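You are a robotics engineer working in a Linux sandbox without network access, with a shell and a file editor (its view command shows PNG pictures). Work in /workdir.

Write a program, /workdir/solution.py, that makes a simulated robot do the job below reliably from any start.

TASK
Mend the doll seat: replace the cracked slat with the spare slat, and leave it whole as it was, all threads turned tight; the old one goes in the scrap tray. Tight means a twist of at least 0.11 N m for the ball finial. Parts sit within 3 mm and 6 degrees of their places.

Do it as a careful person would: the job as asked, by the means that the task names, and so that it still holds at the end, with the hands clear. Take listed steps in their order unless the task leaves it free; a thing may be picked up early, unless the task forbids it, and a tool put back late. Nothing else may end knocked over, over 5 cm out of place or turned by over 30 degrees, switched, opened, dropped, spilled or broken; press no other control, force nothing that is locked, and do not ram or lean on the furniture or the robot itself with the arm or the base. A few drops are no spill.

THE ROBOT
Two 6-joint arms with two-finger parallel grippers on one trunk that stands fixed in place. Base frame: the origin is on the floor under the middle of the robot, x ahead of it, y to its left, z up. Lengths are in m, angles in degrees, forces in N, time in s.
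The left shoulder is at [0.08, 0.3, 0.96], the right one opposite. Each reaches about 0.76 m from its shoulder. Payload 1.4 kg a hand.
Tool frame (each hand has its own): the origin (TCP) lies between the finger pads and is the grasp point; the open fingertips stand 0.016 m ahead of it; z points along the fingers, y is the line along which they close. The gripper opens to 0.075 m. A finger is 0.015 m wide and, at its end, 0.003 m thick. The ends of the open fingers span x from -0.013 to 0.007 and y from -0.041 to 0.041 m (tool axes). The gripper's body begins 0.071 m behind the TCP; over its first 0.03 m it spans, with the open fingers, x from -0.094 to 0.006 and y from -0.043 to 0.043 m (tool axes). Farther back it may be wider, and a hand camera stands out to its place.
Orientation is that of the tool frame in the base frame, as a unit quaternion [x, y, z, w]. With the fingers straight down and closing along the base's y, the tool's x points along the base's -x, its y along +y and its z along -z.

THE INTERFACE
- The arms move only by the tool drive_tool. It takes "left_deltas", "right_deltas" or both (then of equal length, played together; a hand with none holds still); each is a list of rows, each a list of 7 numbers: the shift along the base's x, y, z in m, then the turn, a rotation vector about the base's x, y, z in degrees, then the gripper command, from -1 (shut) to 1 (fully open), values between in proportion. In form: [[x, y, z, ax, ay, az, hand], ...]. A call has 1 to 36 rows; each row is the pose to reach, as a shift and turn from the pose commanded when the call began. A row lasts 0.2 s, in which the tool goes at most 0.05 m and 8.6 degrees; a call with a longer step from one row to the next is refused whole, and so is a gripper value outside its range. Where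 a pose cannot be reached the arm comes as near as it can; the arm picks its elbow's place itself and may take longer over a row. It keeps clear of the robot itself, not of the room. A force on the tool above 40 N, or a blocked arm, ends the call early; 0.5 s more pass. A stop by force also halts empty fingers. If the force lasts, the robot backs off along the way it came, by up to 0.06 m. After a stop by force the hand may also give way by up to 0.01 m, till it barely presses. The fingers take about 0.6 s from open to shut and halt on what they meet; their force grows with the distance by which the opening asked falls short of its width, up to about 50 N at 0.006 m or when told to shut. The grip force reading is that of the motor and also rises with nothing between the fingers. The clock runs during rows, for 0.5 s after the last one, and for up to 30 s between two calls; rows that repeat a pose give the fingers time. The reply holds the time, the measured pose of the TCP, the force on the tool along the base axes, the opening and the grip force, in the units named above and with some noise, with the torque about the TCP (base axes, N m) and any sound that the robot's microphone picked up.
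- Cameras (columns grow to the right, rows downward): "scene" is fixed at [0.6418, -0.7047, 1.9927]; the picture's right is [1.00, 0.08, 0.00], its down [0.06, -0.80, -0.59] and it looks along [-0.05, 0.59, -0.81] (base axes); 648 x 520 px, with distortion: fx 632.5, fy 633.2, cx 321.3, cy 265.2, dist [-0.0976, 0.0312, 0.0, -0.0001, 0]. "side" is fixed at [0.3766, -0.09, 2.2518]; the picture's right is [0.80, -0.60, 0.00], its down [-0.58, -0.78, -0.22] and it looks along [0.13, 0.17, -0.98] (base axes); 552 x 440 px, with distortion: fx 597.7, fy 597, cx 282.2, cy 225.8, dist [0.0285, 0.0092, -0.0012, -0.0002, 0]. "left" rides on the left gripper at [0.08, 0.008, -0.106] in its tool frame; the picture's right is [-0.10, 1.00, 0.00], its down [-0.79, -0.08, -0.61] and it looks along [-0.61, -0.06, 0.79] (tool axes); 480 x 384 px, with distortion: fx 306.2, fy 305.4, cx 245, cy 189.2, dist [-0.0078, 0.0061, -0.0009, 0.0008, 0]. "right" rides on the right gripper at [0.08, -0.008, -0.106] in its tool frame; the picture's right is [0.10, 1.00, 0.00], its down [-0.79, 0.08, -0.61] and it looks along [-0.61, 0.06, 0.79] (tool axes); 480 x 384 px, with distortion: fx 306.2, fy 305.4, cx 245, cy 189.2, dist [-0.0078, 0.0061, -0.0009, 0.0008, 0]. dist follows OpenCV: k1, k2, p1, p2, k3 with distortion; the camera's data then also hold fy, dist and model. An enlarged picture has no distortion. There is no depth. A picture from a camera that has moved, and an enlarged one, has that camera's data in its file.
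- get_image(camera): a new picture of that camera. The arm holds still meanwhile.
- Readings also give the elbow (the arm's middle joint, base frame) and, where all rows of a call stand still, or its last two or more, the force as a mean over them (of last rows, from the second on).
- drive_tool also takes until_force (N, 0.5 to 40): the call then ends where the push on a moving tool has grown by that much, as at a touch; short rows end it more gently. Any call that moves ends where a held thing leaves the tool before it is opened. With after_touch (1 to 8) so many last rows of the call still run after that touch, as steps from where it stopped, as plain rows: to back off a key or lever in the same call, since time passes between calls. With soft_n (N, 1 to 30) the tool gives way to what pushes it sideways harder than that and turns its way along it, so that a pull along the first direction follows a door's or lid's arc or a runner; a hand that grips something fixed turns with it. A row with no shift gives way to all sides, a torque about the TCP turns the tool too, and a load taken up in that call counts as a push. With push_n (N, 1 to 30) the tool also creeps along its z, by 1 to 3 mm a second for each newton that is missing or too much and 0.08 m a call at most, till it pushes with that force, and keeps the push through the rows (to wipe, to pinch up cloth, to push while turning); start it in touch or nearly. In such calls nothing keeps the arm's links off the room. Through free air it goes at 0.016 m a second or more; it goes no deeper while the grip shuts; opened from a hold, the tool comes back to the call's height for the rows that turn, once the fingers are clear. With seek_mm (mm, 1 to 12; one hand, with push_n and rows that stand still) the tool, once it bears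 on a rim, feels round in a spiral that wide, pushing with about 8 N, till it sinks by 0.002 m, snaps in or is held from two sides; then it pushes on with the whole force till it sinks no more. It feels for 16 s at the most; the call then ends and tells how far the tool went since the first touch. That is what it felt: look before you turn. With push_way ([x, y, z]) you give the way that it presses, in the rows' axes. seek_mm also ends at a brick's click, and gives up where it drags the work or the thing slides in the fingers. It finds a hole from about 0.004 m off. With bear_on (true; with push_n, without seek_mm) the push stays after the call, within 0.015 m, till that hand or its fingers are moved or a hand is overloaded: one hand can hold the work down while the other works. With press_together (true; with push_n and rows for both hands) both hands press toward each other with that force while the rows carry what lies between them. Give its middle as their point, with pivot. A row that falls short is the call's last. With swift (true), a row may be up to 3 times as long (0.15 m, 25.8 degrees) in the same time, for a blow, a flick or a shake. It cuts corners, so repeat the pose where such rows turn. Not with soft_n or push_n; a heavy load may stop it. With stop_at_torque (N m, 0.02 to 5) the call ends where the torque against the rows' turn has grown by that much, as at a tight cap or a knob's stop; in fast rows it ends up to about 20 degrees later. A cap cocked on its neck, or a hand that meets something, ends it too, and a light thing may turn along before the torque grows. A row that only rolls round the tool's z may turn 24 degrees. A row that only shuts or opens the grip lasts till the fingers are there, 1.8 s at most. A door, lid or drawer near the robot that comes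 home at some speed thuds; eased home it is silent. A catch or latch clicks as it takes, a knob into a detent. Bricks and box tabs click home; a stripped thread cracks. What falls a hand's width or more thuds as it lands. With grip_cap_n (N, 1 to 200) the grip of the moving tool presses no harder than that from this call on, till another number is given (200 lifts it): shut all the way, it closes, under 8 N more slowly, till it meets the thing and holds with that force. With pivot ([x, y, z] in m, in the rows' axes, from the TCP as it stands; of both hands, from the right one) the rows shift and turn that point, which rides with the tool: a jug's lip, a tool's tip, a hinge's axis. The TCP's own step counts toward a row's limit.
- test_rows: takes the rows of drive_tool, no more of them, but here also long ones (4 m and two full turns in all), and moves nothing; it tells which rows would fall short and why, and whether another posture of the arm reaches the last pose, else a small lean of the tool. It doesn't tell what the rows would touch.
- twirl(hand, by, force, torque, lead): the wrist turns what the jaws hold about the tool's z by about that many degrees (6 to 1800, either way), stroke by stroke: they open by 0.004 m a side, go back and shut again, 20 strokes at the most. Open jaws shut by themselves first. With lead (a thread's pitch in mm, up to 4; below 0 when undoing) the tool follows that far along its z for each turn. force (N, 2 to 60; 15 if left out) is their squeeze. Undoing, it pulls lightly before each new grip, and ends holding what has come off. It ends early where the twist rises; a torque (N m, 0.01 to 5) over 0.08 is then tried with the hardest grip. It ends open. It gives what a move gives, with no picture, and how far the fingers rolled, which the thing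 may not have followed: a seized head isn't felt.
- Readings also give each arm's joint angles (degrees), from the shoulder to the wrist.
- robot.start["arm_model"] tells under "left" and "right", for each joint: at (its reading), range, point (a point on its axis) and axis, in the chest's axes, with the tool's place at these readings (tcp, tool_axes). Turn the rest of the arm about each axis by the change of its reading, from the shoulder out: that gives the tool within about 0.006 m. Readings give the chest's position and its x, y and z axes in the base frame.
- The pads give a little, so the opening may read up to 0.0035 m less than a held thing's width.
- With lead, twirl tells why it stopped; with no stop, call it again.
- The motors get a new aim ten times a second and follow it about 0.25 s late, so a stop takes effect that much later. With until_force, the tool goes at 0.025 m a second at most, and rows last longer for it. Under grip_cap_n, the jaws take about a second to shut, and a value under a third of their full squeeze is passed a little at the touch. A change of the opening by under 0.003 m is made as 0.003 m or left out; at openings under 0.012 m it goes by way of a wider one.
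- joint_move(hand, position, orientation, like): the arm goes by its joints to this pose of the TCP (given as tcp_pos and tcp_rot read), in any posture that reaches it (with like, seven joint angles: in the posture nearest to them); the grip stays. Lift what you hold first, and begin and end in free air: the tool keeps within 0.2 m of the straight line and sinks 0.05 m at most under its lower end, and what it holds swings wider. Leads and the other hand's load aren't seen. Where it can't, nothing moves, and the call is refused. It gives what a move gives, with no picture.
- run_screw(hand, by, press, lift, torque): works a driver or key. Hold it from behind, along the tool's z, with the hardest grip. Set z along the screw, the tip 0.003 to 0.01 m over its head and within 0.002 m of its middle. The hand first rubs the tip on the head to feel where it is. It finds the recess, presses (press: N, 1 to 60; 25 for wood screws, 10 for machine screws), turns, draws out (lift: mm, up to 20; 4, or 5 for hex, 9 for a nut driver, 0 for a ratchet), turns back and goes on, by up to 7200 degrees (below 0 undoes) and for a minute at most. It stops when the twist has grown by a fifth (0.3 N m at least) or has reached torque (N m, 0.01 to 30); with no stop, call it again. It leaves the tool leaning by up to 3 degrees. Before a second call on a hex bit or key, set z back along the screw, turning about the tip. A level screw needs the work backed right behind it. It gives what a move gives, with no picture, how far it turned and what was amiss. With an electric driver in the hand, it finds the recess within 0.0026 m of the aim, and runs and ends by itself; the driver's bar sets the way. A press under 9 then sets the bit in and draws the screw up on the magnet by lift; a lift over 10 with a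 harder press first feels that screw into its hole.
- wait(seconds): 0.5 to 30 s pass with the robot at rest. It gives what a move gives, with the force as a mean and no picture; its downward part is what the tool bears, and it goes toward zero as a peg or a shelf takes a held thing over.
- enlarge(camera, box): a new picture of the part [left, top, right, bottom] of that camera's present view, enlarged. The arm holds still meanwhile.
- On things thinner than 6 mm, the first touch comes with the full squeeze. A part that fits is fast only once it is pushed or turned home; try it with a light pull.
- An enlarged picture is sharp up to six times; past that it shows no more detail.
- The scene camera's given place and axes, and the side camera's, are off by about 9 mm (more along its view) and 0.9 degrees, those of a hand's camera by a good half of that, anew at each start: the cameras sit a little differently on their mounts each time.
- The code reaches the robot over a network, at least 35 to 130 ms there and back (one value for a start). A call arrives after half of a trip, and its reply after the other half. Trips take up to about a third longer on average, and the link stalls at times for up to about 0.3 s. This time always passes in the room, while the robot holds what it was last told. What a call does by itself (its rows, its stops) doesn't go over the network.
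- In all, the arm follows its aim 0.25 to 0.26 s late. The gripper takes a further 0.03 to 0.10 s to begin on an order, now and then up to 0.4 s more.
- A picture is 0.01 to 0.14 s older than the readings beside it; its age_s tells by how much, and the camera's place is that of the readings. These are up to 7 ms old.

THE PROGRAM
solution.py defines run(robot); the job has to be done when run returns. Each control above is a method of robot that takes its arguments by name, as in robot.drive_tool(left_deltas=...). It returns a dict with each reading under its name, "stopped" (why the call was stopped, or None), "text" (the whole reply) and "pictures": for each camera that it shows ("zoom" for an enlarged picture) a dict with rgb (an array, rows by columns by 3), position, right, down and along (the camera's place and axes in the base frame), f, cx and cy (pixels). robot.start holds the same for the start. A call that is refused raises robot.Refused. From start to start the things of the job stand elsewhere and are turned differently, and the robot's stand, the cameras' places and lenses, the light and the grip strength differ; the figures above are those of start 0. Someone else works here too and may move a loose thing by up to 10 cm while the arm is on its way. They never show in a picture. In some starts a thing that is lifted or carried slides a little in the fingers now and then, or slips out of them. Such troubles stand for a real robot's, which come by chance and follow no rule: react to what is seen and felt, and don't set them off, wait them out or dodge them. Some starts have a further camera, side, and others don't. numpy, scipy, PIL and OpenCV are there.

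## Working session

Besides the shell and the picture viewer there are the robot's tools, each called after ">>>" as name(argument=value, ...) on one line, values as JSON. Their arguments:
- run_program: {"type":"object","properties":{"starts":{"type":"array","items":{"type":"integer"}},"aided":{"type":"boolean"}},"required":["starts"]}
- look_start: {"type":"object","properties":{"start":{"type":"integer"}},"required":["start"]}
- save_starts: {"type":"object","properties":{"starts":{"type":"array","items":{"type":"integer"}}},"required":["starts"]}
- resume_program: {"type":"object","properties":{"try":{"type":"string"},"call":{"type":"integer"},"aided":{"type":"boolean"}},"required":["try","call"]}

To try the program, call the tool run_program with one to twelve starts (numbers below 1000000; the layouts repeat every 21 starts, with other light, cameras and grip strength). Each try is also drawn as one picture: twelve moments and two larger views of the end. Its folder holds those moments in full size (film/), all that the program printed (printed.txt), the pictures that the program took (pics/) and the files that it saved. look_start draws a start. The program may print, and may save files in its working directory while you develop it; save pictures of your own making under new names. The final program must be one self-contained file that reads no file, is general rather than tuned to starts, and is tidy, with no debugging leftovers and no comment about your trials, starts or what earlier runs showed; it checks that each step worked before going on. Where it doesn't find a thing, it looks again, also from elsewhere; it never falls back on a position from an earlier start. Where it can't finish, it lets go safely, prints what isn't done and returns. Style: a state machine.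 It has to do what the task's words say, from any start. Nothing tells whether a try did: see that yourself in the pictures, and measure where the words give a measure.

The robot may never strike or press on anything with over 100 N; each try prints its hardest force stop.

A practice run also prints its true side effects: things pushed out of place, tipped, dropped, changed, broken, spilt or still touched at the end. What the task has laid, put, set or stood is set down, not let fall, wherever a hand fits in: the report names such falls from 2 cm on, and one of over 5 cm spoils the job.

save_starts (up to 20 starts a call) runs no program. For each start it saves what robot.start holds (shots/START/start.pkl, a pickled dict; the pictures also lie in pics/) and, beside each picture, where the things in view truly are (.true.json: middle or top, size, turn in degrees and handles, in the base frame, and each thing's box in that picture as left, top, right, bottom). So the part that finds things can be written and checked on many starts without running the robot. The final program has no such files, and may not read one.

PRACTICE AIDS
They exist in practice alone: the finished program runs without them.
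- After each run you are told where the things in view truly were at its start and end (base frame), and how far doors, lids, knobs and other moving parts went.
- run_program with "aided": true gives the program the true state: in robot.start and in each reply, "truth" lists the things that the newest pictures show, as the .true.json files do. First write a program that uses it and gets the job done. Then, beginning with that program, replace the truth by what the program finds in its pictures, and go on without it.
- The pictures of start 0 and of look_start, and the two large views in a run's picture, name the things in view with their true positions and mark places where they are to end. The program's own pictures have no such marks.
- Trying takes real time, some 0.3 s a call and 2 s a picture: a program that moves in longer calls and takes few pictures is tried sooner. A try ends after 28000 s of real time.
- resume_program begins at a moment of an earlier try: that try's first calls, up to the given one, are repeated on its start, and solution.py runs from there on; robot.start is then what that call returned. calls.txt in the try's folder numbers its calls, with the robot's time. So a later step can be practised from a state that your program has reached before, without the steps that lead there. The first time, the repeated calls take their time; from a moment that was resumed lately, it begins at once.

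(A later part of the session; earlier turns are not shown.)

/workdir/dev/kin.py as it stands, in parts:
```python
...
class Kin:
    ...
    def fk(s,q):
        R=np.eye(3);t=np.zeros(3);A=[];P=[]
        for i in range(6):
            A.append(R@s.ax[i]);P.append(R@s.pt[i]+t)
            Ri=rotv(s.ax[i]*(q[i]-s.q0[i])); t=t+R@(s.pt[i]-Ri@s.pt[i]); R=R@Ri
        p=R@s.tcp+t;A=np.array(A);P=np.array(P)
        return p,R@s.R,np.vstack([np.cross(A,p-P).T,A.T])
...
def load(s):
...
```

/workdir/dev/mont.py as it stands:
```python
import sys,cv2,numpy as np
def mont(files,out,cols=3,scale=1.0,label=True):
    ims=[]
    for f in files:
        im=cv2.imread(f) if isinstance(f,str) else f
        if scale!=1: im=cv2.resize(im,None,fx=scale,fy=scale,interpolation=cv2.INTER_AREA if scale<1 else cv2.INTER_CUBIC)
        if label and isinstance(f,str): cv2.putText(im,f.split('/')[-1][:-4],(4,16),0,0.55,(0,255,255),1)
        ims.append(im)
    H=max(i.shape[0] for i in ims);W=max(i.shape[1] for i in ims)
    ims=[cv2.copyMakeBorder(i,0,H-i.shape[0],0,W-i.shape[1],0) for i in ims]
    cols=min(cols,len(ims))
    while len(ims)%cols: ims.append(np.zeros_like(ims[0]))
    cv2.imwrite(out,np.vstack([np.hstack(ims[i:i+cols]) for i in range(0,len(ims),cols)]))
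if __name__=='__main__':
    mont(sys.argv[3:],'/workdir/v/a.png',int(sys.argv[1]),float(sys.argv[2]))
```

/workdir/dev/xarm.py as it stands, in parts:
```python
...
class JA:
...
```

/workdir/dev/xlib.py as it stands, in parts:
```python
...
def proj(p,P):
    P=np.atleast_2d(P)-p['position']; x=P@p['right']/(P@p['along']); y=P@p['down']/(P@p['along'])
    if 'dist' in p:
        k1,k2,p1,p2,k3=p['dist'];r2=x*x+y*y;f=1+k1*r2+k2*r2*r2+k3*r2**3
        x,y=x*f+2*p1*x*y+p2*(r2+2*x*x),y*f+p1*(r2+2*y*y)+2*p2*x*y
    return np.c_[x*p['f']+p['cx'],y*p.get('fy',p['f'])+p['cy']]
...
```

View /workdir/v/a.png

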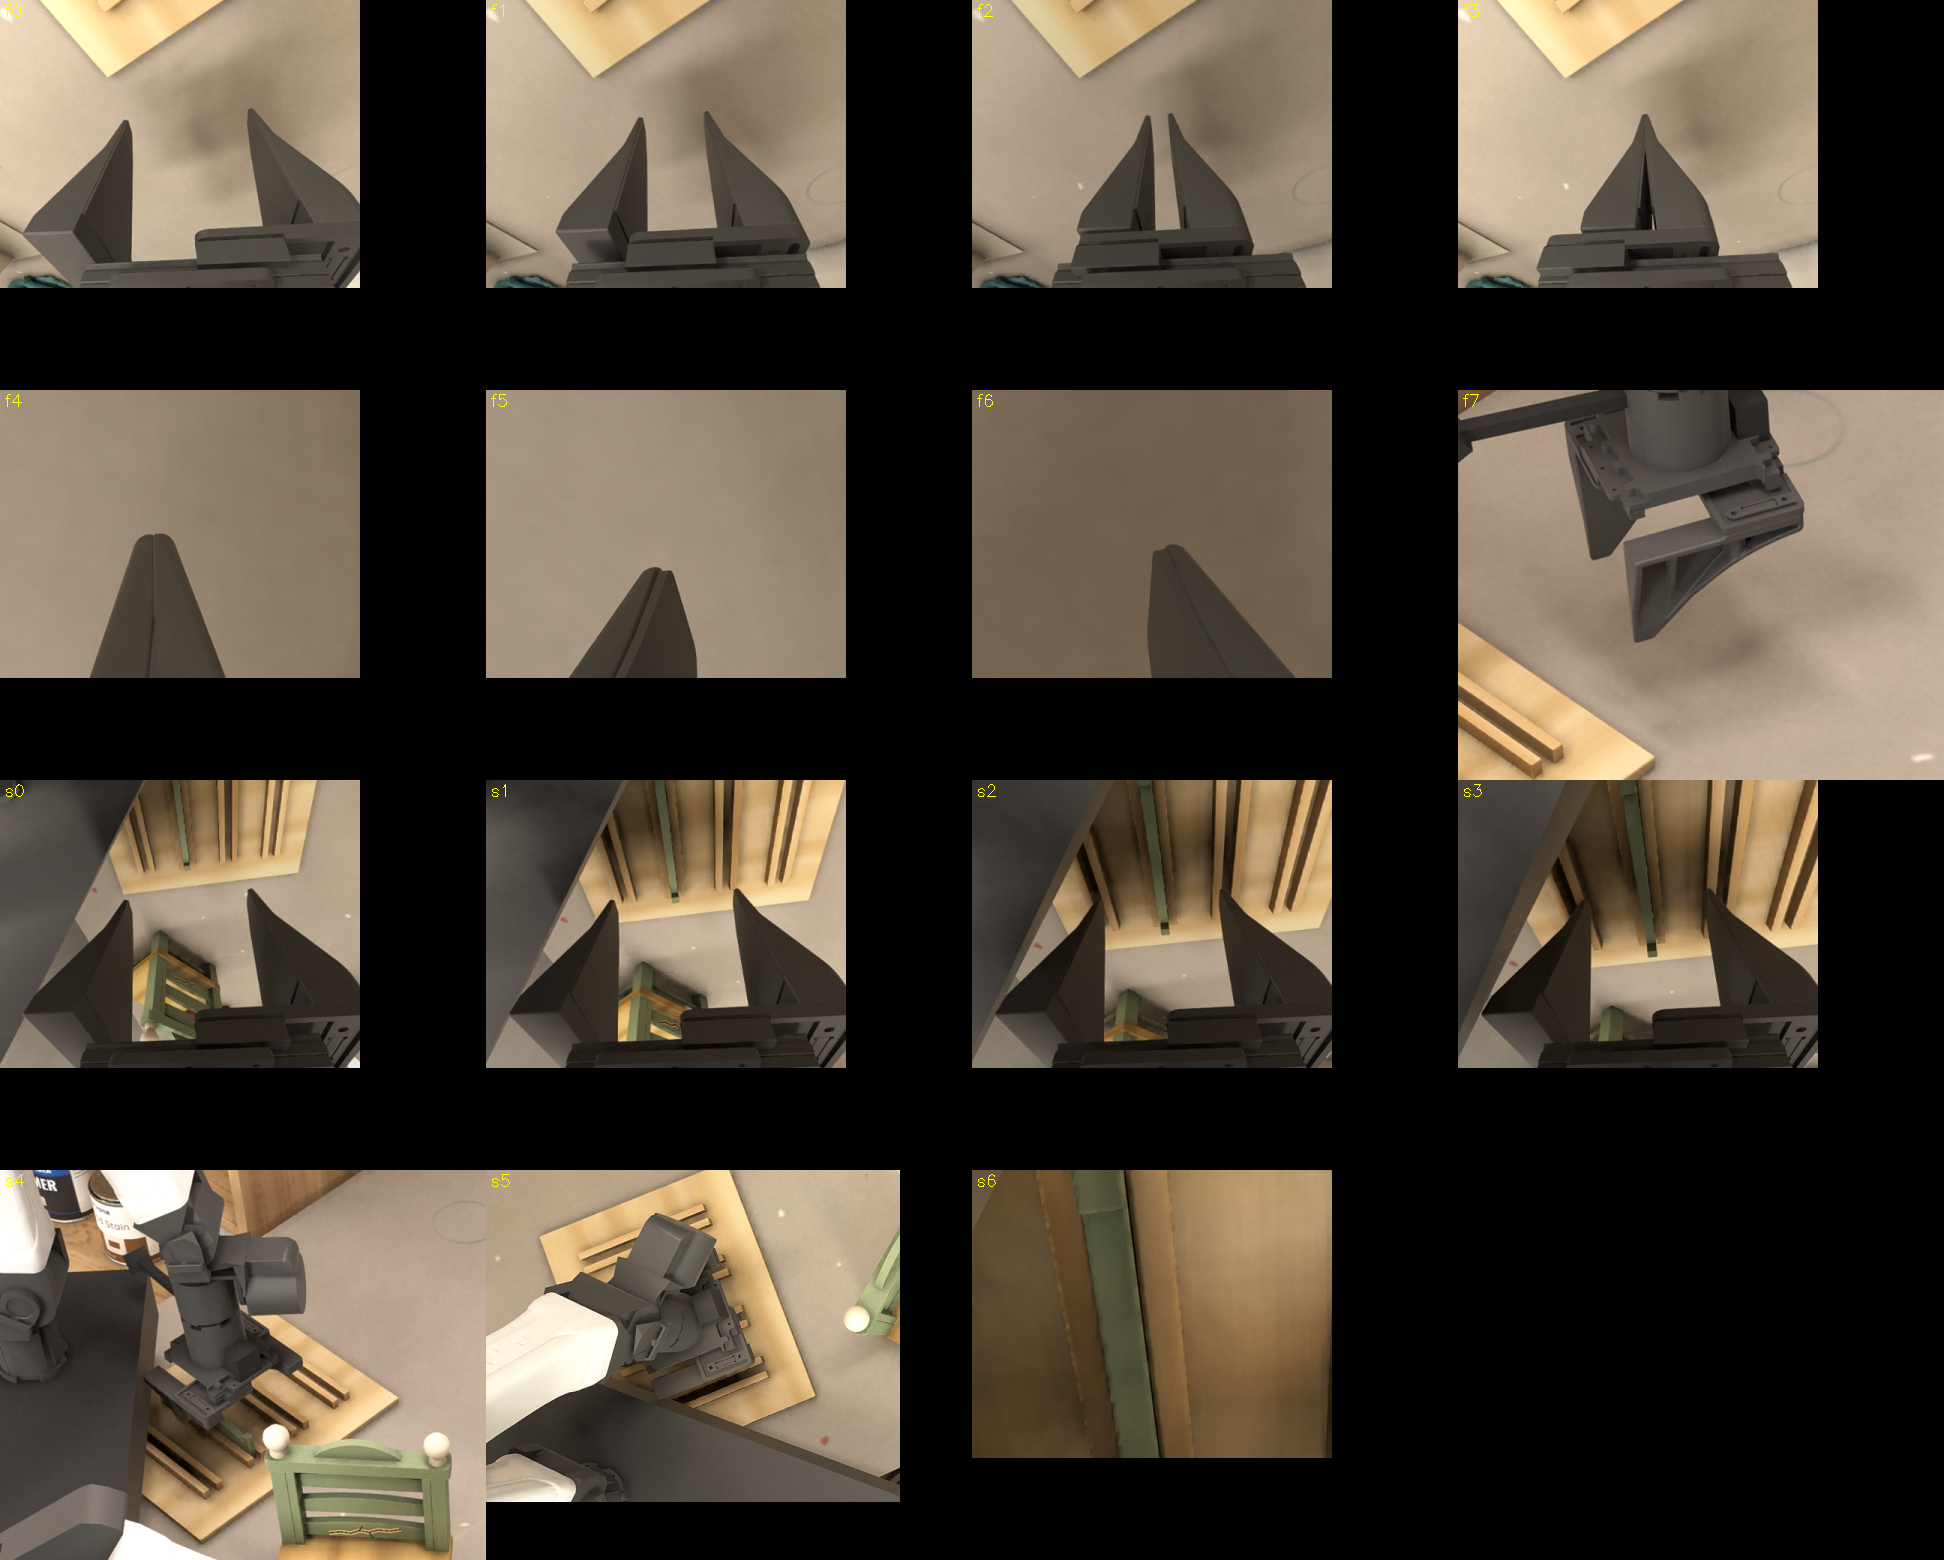

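View /workdir/v/b.png

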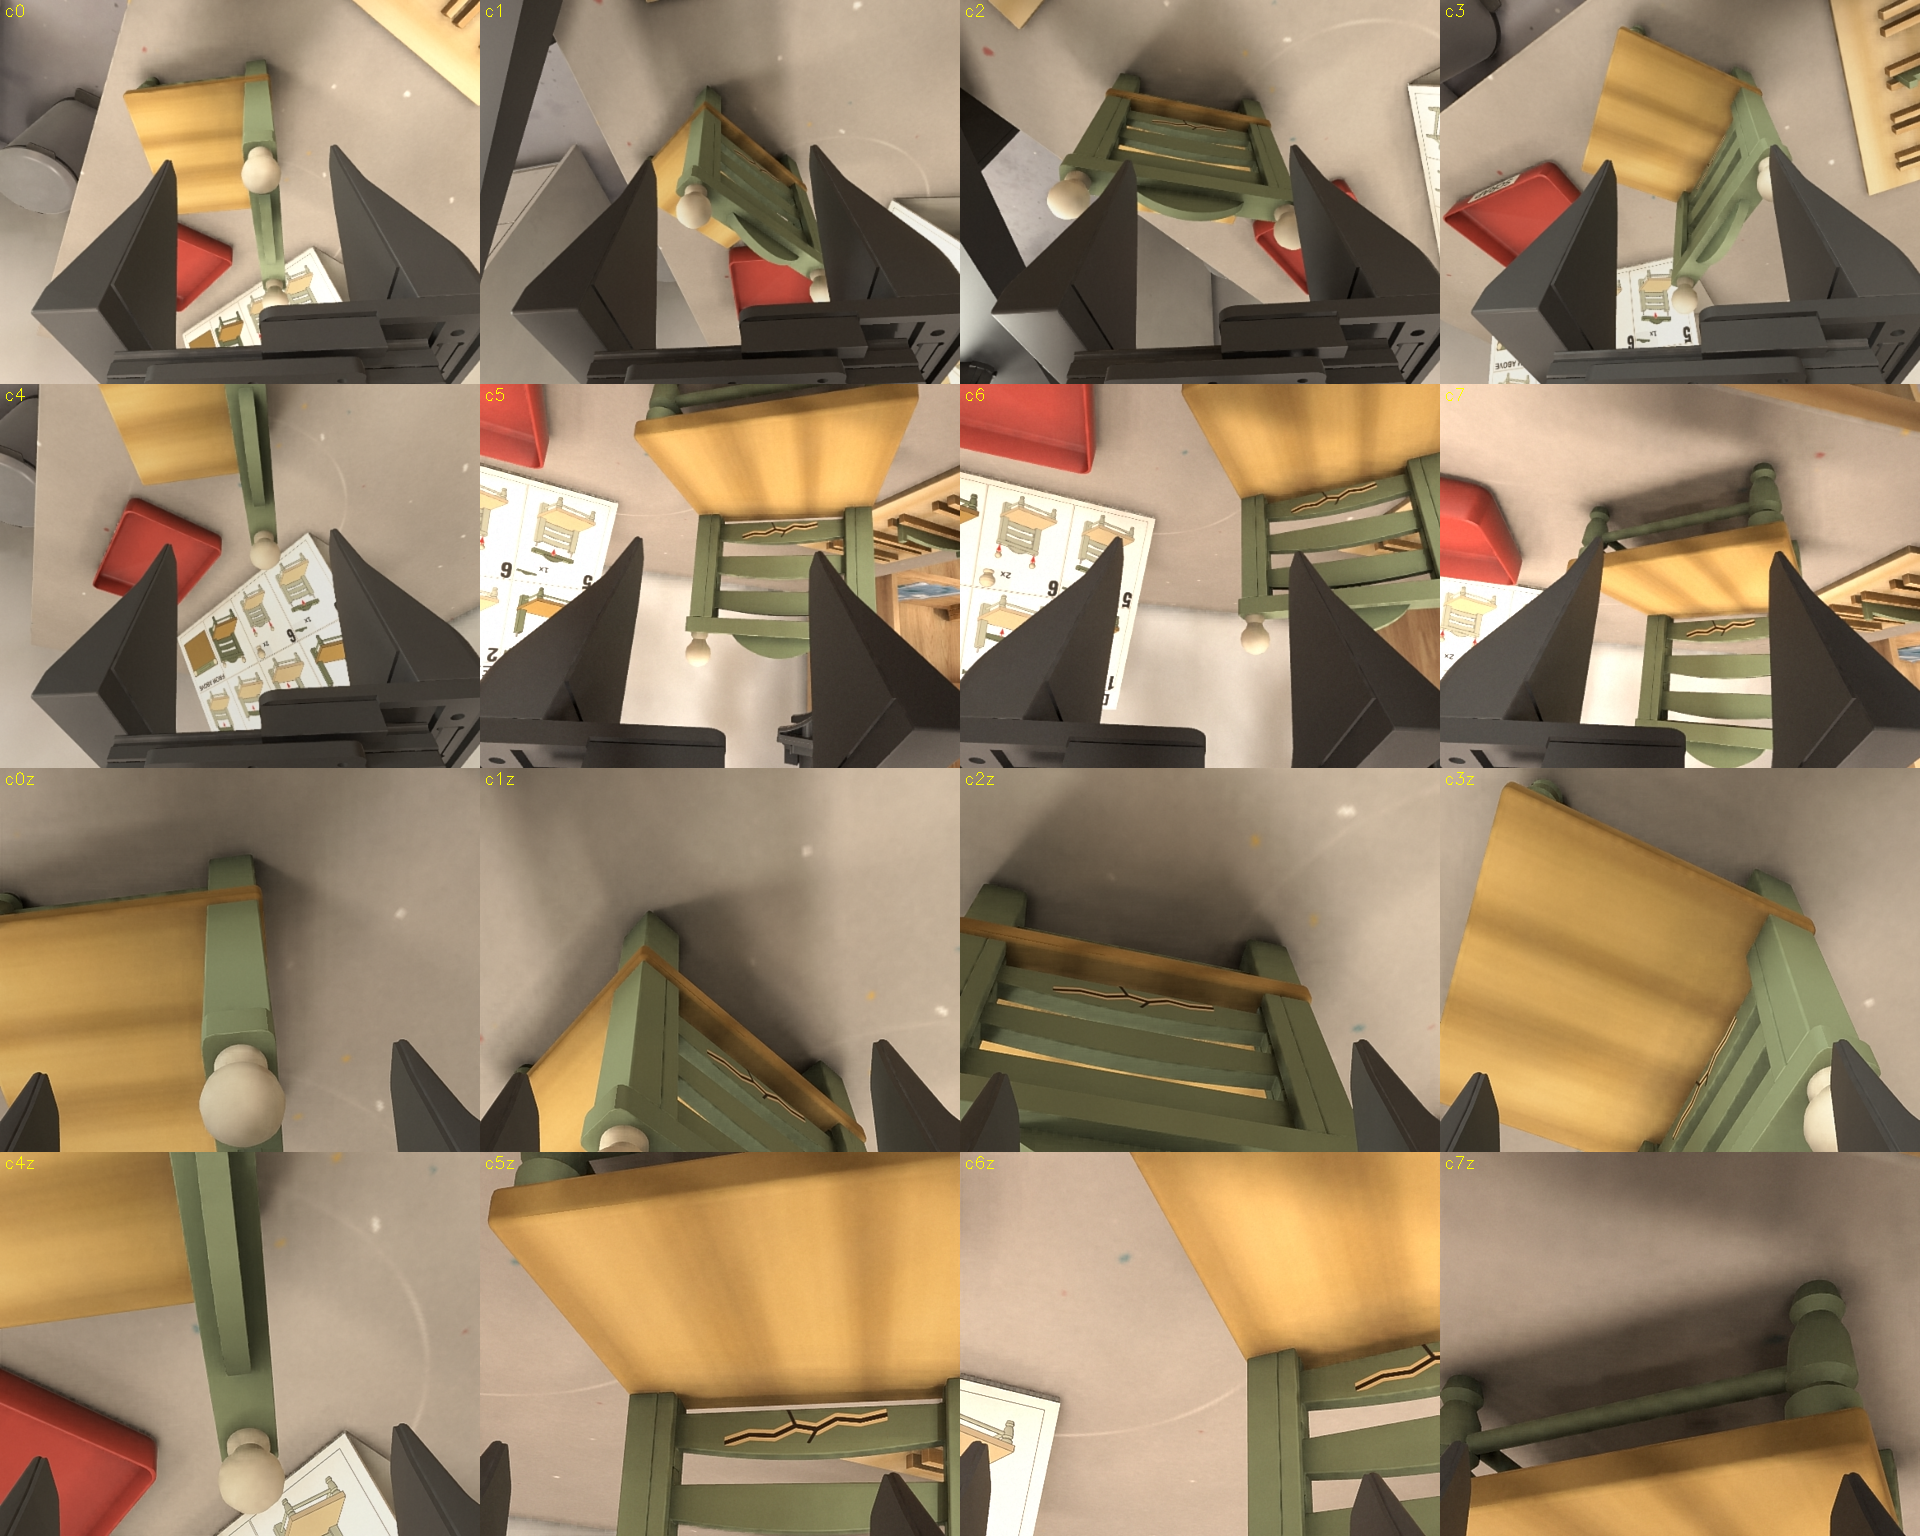

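```bash
cd /workdir/dev; cat > tips.py <<'E'
from kin import *
import cv2
from xlib import proj
def ray(p,uv):
    uv=np.array(uv,float).reshape(-1,1,2)
    K=np.array([[p['f'],0,p['cx']],[0,p.get('fy',p['f']),p['cy']],[0,0,1]])
    n=cv2.undistortPoints(uv,K,np.array(p.get('dist',[0]*5),float)).reshape(-1,2)
    d=n[:,:1]*p['right']+n[:,1:]*p['down']+p['along'];return d/np.linalg.norm(d,axis=1)[:,None]
def tip(p,uv):
    g=cv2.cvtColor(p['rgb'],cv2.COLOR_RGB2GRAY).astype(np.float32)
    u,v=np.round(uv).astype(int);r=28
    w=cv2.resize(g[v-r:v+r,u-r:u+r],None,fx=4,fy=4,interpolation=cv2.INTER_CUBIC)
    lo=np.percentile(w[-20:],8);hi=np.median(w[:60])
    if hi<lo*2.0 or np.percentile(w[:60],3)<(lo+hi)/2: return None
    m=(w<(lo+hi)/2).astype(np.uint8);n,lab=cv2.connectedComponents(m)
    b=np.bincount(lab[-1],minlength=n);b[0]=0;m=lab==b.argmax();ys,xs=np.nonzero(m)
    t=ys.min();return np.array([(xs[ys<t+5].mean()+.5)/4-.5+u-r,t/4-.5+v-r])
if __name__=='__main__':
  out=[]
  for s in range(40):
    d,T=load(s)
    for h in('left','right'):
        p=d['pictures'][h];P=np.array(d[h+'_tcp_pos']);R=Rot.from_quat(d[h+'_tcp_rot']).as_matrix();w=d[h+'_opening']/2+0.0015
        c=(p['position']-P)@R
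        if s<8:print(s,h,c,p['along']@R,p['right']@R,p['f'],p['rgb'].shape)
        uv=[tip(p,proj(p,P+R@[0.004,sg*w,0.012])[0]) for sg in(-1,1)]
        if any(u is None for u in uv): continue
        r=ray(p,uv)@R
        t=np.linalg.lstsq(np.c_[-r[0],r[1]],[0,2*w,0],rcond=None)[0]
        m=c+(t[0]*r[0]+t[1]*r[1])/2;out.append(m)
  out=np.array(out)*1e3;print(len(out),out.round(1),np.mean(out,0),np.median(out,0),out.std(0))
E
python3 tips.py
```

```text
0 left [ 0.0782  0.0069 -0.1051] [-0.6087 -0.0601  0.7912] [-0.0967  0.9953  0.0011] 306.2 (384, 480, 3)
0 right [ 0.0796 -0.0078 -0.1063] [-0.608   0.0577  0.7919] [0.0973 0.9953 0.0023] 306.2 (384, 480, 3)
1 left [ 0.0784  0.0067 -0.1056] [-0.6081 -0.0597  0.7916] [-0.0985  0.9951 -0.0006] 306.2 (384, 480, 3)
1 right [ 0.0794 -0.0077 -0.1066] [-0.6087  0.0597  0.7912] [ 0.0968  0.9953 -0.0005] 306.2 (384, 480, 3)
2 left [ 0.0783  0.0091 -0.1053] [-0.6079 -0.0576  0.7919] [-0.0953  0.9955 -0.0007] 306.2 (384, 480, 3)
2 right [ 0.0797 -0.008  -0.1068] [-0.608   0.0596  0.7916] [0.0987 0.9951 0.0009] 306.2 (384, 480, 3)
3 left [ 0.0807  0.0066 -0.1052] [-0.6094 -0.06    0.7905] [-0.0986  0.9951 -0.0004] 306.2 (384, 480, 3)
3 right [ 0.0795 -0.0075 -0.1064] [-0.6099  0.0587  0.7903] [0.0967 0.9953 0.0006] 306.2 (384, 480, 3)
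4 left [ 0.0795  0.0065 -0.1054] [-0.6118 -0.0591  0.7888] [-0.098   0.9952 -0.0016] 306.2 (384, 480, 3)
4 right [ 0.0793 -0.0075 -0.1063] [-0.6111  0.0598  0.7894] [ 0.0974  0.9952 -0.    ] 306.2 (384, 480, 3)
5 left [ 0.0776  0.0084 -0.1055] [-0.609  -0.06    0.7909] [-0.0986  0.9951 -0.0003] 306.2 (384, 480, 3)
5 right [ 0.0795 -0.0081 -0.1064] [-0.6098  0.0608  0.7902] [ 0.0987  0.9952 -0.0004] 306.2 (384, 480, 3)
6 left [ 0.0785  0.0065 -0.1054] [-0.6089 -0.0603  0.7911] [-0.0969  0.9954  0.0014] 306.2 (384, 480, 3)
6 right [ 0.0794 -0.0074 -0.1068] [-0.6083  0.0582  0.7916] [0.0958 0.9953 0.0005] 306.2 (384, 480, 3)
7 left [ 0.0802  0.0093 -0.1055] [-0.6085 -0.0596  0.7914] [-0.0979  0.9952 -0.0003] 306.2 (384, 480, 3)
7 right [ 0.0794 -0.0076 -0.1067] [-0.61    0.0597  0.7902] [0.0974 0.9953 0.    ] 306.2 (384, 480, 3)
23 [[-0.5 -1.3 21.3]
 [ 3.7 -6.3 20.1]
 [12.2 -0.4  9.6]
 [-3.9 -0.8 19.5]
 [ 8.5  7.  10.5]
 [ 3.8  1.8 11.5]
 [12.4  7.1 11.3]
 [ 2.   4.5 12.1]
 [-3.6  0.9 23.7]
 [ 2.9  1.2 21.3]
 [ 5.  -5.9 16. ]
 [ 7.9  0.5 13.5]
 [10.9 -1.7 11.9]
 [ 9.4 -0.2 16.2]
 [ 5.5 -1.9 17.8]
 [ 4.1  3.2 16.6]
 [10.1 -1.8 13.1]
 [ 7.4  1.5 18.3]
 [ 6.2 -1.8  8.3]
 [ 3.  -3.6 13.4]
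 [14.   0.1  7.2]
 [ 6.8 -4.2 16.5]
 [ 8.8 -0.1 16.9]] [ 5.9437 -0.0924 15.0722] [ 6.2119 -0.1863 15.9604] [4.6535 3.3487 4.3632]
```

```bash
cd /workdir/dev; python3 - <<'E'
from kin import *
import glob
for f in sorted(glob.glob('../runs/008_start8/[fsc]?.pkl'))+sorted(glob.glob('../runs/007_start5/p*.pkl'))[::12]:
    D=pickle.load(open(f,'rb'));p=D['pic'];d=D['read']
    for h in('left','right'):
        P=np.array(d[h+'_tcp_pos']);R=Rot.from_quat(d[h+'_tcp_rot']).as_matrix()
        c=(p['position']-P)@R
        if np.linalg.norm(c)<0.15: print(f[-8:],h,c,p['along']@R,p['right']@R,p['f'],p['cx'],p['cy'])
print({(load(s)[0]['pictures']['left']['f'],load(s)[0]['pictures']['left']['rgb'].shape,load(s)[0]['pictures']['scene']['rgb'].shape) for s in range(40)})
E
```

```text
8/c0.pkl left [ 0.0811  0.0083 -0.1054] [-0.6086 -0.0605  0.7912] [-0.0983  0.9951  0.0005] 306.2 245.0 189.2
8/c1.pkl left [ 0.0809  0.0072 -0.1052] [-0.6085 -0.0615  0.7912] [-0.1008  0.9949 -0.0001] 306.2 245.0 189.2
8/c2.pkl left [ 0.0806  0.0065 -0.1055] [-0.6085 -0.0618  0.7911] [-0.1004  0.9949  0.0005] 306.2 245.0 189.2
8/c3.pkl left [ 0.0807  0.009  -0.1056] [-0.608  -0.0597  0.7916] [-0.0973  0.9953  0.0004] 306.2 245.0 189.2
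8/c4.pkl left [ 0.0813  0.0084 -0.1058] [-0.6092 -0.06    0.7907] [-0.0994  0.9951 -0.001 ] 306.2 245.0 189.2
8/c5.pkl right [ 0.079  -0.0081 -0.106 ] [-0.6099  0.0622  0.7901] [ 0.0999  0.995  -0.0013] 306.2 245.0 189.2
8/c6.pkl right [ 0.0793 -0.0077 -0.1067] [-0.6083  0.0572  0.7916] [0.0942 0.9956 0.0003] 306.2 245.0 189.2
8/c7.pkl right [ 0.0792 -0.0077 -0.1065] [-0.609   0.0583  0.791 ] [ 0.0948  0.9954 -0.0003] 306.2 245.0 189.2
8/f0.pkl left [ 0.0805  0.0086 -0.1058] [-0.6085 -0.0595  0.7914] [-0.0993  0.995  -0.0015] 306.2 245.0 189.2
8/f1.pkl left [ 0.0807  0.0087 -0.1057] [-0.6096 -0.0601  0.7904] [-0.0988  0.9951 -0.0007] 306.2 245.0 189.2
8/f2.pkl left [ 0.0806  0.0086 -0.1056] [-0.6092 -0.06    0.7908] [-0.0983  0.9952 -0.0005] 306.2 245.0 189.2
8/f3.pkl left [ 0.0805  0.0086 -0.1057] [-0.6088 -0.0597  0.7911] [-0.098   0.9952 -0.0004] 306.2 245.0 189.2
8/f4.pkl left [ 0.0805  0.0086 -0.1057] [-0.6087 -0.0597  0.7911] [-0.0979  0.9952 -0.0004] 1833.1 180.1 415.0
8/f5.pkl left [ 0.0806  0.0088 -0.1051] [-0.61   -0.0603  0.7901] [-0.0981  0.9952  0.0001] 1830.8 689.0 415.0
8/f6.pkl left [ 0.0806  0.0088 -0.1051] [-0.61   -0.0603  0.7902] [-0.0981  0.9952  0.0002] 1830.8 -268.3 474.7
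8/s0.pkl left [ 0.0807  0.0069 -0.1056] [-0.6076 -0.0589  0.792 ] [-0.0978  0.9951 -0.001 ] 306.2 245.0 189.2
8/s1.pkl left [ 0.0807  0.0075 -0.1054] [-0.6076 -0.0605  0.7919] [-0.0995  0.9951 -0.0003] 306.2 245.0 189.2
8/s2.pkl left [ 0.081   0.0073 -0.1054] [-0.6083 -0.0599  0.7914] [-0.0981  0.9952 -0.0002] 306.2 245.0 189.2
8/s3.pkl left [ 0.081   0.0074 -0.1056] [-0.6087 -0.061   0.791 ] [-0.0996  0.995   0.    ] 306.2 245.0 189.2
8/s6.pkl left [ 0.081   0.0074 -0.1055] [-0.6089 -0.0609  0.791 ] [-0.0996  0.995  -0.0001] 914.8 225.3 567.2
p000.pkl left [ 0.0782  0.0084 -0.1052] [-0.609  -0.0577  0.7911] [-0.0955  0.9954 -0.0009] 306.2 245.0 189.2
p024.pkl left [ 0.0782  0.0092 -0.105 ] [-0.6095 -0.0598  0.7906] [-0.0977  0.9952  0.0001] 306.2 245.0 189.2
p048.pkl left [ 0.0785  0.0089 -0.105 ] [-0.6094 -0.0591  0.7907] [-0.097   0.9952 -0.0004] 306.2 245.0 189.2
p072.pkl left [ 0.0782  0.0087 -0.1051] [-0.6101 -0.0596  0.7901] [-0.0975  0.9953 -0.0003] 306.2 245.0 189.2
p096.pkl left [ 0.0782  0.009  -0.1053] [-0.6092 -0.0603  0.7907] [-0.0971  0.9953  0.0009] 306.2 245.0 189.2
p120.pkl left [ 0.0784  0.0086 -0.1053] [-0.6097 -0.0603  0.7904] [-0.0976  0.9952  0.0005] 306.2 245.0 189.2
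p144.pkl left [ 0.0784  0.0086 -0.1053] [-0.6103 -0.0585  0.7901] [-0.0965  0.9953 -0.0008] 306.2 245.0 189.2
p168.pkl left [ 0.0784  0.0086 -0.1048] [-0.6098 -0.0586  0.7904] [-0.0966  0.9954 -0.0008] 306.2 245.0 189.2
p192.pkl left [ 0.0783  0.009  -0.1054] [-0.6091 -0.0598  0.7909] [-0.0976  0.9953  0.0002] 306.2 245.0 189.2
p216.pkl left [ 0.0783  0.0087 -0.1053] [-0.6098 -0.059   0.7904] [-0.0964  0.9953 -0.0001] 306.2 245.0 189.2
{(306.2, (384, 480, 3), (520, 648, 3))}
```

```bash
cd /workdir/dev; python3 - <<'E'
from kin import *
import glob
for s in range(6):
    d,T=load(s)
    for h in('left','right'):
        K=Kin(d,h);print(s,h,(K.tcp-K.pt[5])@K.R,K.tcp-d[h+'_tcp_pos'],K.pt[0],(d['pictures'][h]['position']-K.tcp)@K.R)
K=Kin(load(8)[0],'left')
for f in sorted(glob.glob('../runs/008_start8/[fsc][0-3].pkl')):
    D=pickle.load(open(f,'rb'));p=D['pic'];d=D['read'];h='left'
    P,R,_=K.fk(np.radians(d['left_joint angles'])[J])
    print(f[-8:],d['left_tcp_pos']-P,(p['position']-P)@R)
E
```

```text
0 left [ 0.044 -0.     0.131] [ 0.      0.0002 -0.    ] [0.0601 0.3    0.9192] [ 0.0782  0.0067 -0.1051]
0 right [0.044 0.    0.131] [ 0.0003  0.0001 -0.0001] [ 0.0601 -0.3     0.9192] [ 0.08   -0.008  -0.1063]
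1 left [ 0.044  -0.0001  0.131 ] [-0.0001 -0.0001  0.0001] [0.06   0.2999 0.9191] [ 0.0785  0.0067 -0.1054]
1 right [ 0.044 -0.     0.131] [ 0.0002 -0.0002  0.0001] [ 0.06   -0.3001  0.9191] [ 0.0797 -0.0076 -0.1065]
2 left [0.044 0.    0.131] [ 0.      0.0002 -0.    ] [0.06   0.3001 0.919 ] [ 0.0784  0.0091 -0.1052]
2 right [ 0.044  -0.      0.1311] [-0.0001  0.      0.    ] [ 0.06   -0.2999  0.919 ] [ 0.0796 -0.008  -0.1067]
3 left [ 0.0441 -0.      0.131 ] [-0.0001  0.0002 -0.0002] [0.0598 0.3    0.919 ] [ 0.0807  0.0064 -0.1053]
3 right [ 0.044  -0.0001  0.131 ] [-0.0001  0.     -0.0001] [ 0.0598 -0.3     0.919 ] [ 0.0794 -0.0076 -0.1065]
4 left [0.044 0.    0.131] [0.0003 0.     0.0003] [0.0602 0.2999 0.9193] [ 0.0797  0.0065 -0.1052]
4 right [0.044 0.    0.131] [ 0.0004 -0.0001  0.0001] [ 0.0602 -0.3001  0.9193] [ 0.0797 -0.0074 -0.1062]
5 left [ 0.044  -0.0001  0.131 ] [ 0.0002 -0.0001  0.    ] [0.0601 0.3    0.9191] [ 0.0779  0.0084 -0.1054]
5 right [ 0.0441 -0.0001  0.131 ] [0.0002 0.     0.    ] [ 0.0601 -0.3     0.9191] [ 0.0797 -0.008  -0.1065]
8/c0.pkl [-0.0002 -0.0001  0.    ] [ 0.0812  0.008  -0.1055]
8/c1.pkl [ 0.0001  0.0002 -0.0001] [ 0.0809  0.0072 -0.1052]
8/c2.pkl [ 0.0002  0.0002 -0.0003] [ 0.0806  0.0067 -0.1054]
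8/c3.pkl [-0.0002 -0.0003 -0.0001] [ 0.081   0.0086 -0.1054]
8/f0.pkl [-0.0006  0.0003 -0.0001] [ 0.081   0.009  -0.1057]
8/f1.pkl [-0.0005 -0.0003 -0.0003] [ 0.0811  0.0085 -0.1056]
8/f2.pkl [-0.0001 -0.     -0.0001] [ 0.0807  0.0086 -0.1056]
8/f3.pkl [-0.0003 -0.     -0.0002] [ 0.0808  0.0087 -0.1056]
8/s0.pkl [ 0.0001 -0.      0.    ] [ 0.0807  0.0071 -0.1056]
8/s1.pkl [-0.0003 -0.0001  0.0001] [ 0.081   0.007  -0.1054]
8/s2.pkl [0.     0.     0.0001] [ 0.081   0.0073 -0.1055]
8/s3.pkl [-0.0001 -0.0001  0.0001] [ 0.081   0.0072 -0.1057]
```

```bash
cd /workdir/dev
python3 - <<'E'
from kin import *
import cv2
from xlib import proj
from mont import mont
ims=[]
for s in [0,4,6,7,9,13,14,20]:
    d,T=load(s);p=d['pictures']['scene'];im=cv2.GaussianBlur(p['rgb'].astype(np.float32),(0,0),1)+8
    a=np.log(im[...,1]/im[...,0]);b=np.log(im[...,1]/im[...,2])
    u,v=proj(p,np.array(T['doll seat frame'][0]['centre']))[0].astype(int)
    w=np.s_[max(0,v-130):v+130,max(0,u-180):u+180]
    a0,b0=np.median(a[w]),np.median(b[w]);print(s,a0,b0)
    o=np.dstack([128+(b-b0)*300,128+(a-a0)*600,128-(a-a0)*300]).clip(0,255).astype(np.uint8)
    ims.append(np.vstack([p['rgb'][w][...,::-1],o[w]]))
mont(ims,'../v/a.png',4,1)
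E
```

```text
0 -0.08908889 0.092923276
4 -0.059193686 0.11697607
6 -0.031480014 0.04921981
7 -0.032876115 0.041708194
9 -0.12445574 0.09126355
13 -0.12290459 0.123713106
14 -0.10014683 0.09340754
20 -0.06696491 0.12449053
```

View /workdir/v/a.png

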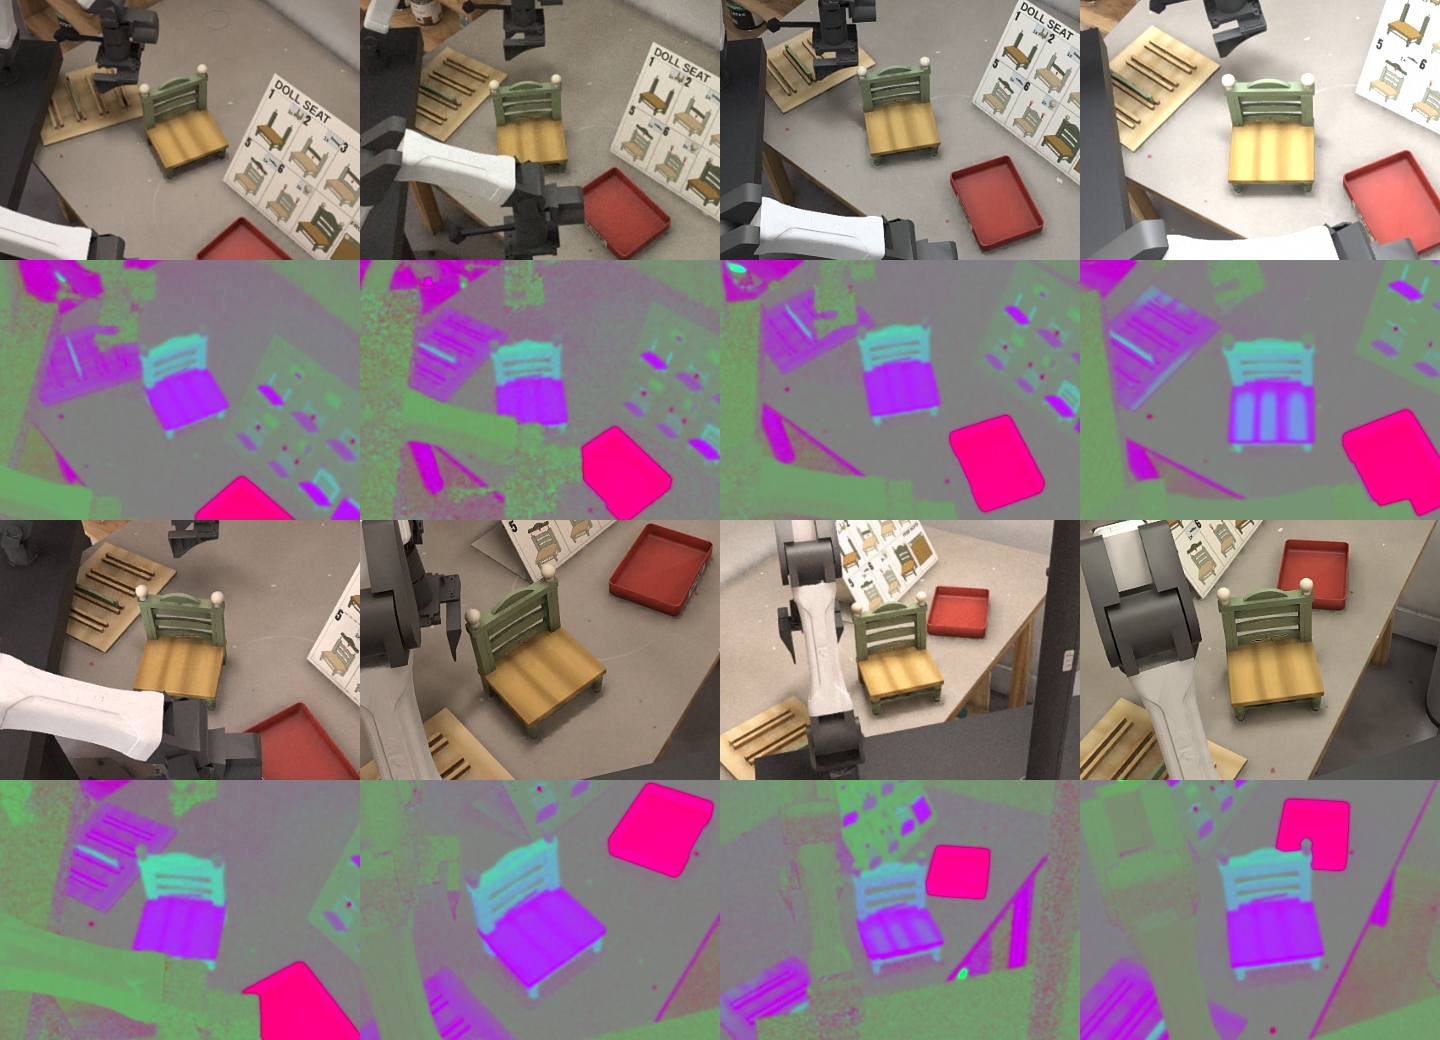

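```bash
cd /workdir/dev; python3 - <<'E'
from kin import *
import cv2
from xlib import proj
for k in [0,1,2,3,5,6,7]:
    a=pickle.load(open(f'../runs/008_start8/c{k}.pkl','rb'))['pic'];z=pickle.load(open(f'../runs/008_start8/c{k}z.pkl','rb'))['pic']
    H,W=z['rgb'].shape[:2];res=[]
    for off in(0,0.5):
        u,v=np.meshgrid(np.arange(W)+off,np.arange(H)+off)
        d=((u-z['cx'])/z['f']).reshape(-1,1)*a['right']+((v-z['cy'])/z['f']).reshape(-1,1)*a['down']+a['along']
        m=(proj(a,d+a['position'])-off).reshape(H,W,2).astype(np.float32)
        w=cv2.remap(a['rgb'],m,None,cv2.INTER_CUBIC)
        g=lambda i:cv2.GaussianBlur(cv2.cvtColor(i,7).astype(np.float32),(0,0),2)
        _,M=cv2.findTransformECC(g(z['rgb']),g(w),np.eye(2,3,dtype=np.float32),cv2.MOTION_AFFINE)
        res.append((M@[240,192,1]-[240,192],np.diag(M)))
    print(k,res,np.mean(z['rgb'],(0,1))/np.mean(w,(0,1)))
E
```

```text
0 [(array([-0.6688, -0.2899]), array([0.9998, 0.9974], dtype=float32)), (array([-0.0846,  0.2888]), array([0.9998, 0.9975], dtype=float32))] [0.7869 0.7829 0.7755]
1 [(array([-0.4125,  0.2348]), array([1.0006, 0.997 ], dtype=float32)), (array([0.1731, 0.8119]), array([1.0005, 0.997 ], dtype=float32))] [1.0434 1.0422 1.04  ]
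2 [(array([-0.3133,  0.1227]), array([1.0005, 0.9944], dtype=float32)), (array([0.2822, 0.7176]), array([1.0005, 0.9943], dtype=float32))] [1.004  1.0033 1.0007]
3 [(array([-0.4852, -0.9231]), array([0.9996, 1.0026], dtype=float32)), (array([ 0.1706, -0.2929]), array([0.9995, 1.002 ], dtype=float32))] [1.0153 1.0133 1.0104]
5 [(array([ 0.7084, -0.6106]), array([1.0028, 0.9975], dtype=float32)), (array([ 1.3074, -0.0065]), array([1.0027, 0.9974], dtype=float32))] [0.8988 0.8934 0.8865]
6 [(array([-0.9235, -0.933 ]), array([0.9989, 0.9989], dtype=float32)), (array([-0.3638, -0.3427]), array([0.9988, 0.9989], dtype=float32))] [1.0719 1.0763 1.0806]
7 [(array([0.6601, 0.065 ]), array([1.0003, 0.9951], dtype=float32)), (array([1.2578, 0.6607]), array([1.0002, 0.9951], dtype=float32))] [0.8099 0.8012 0.794 ]
```

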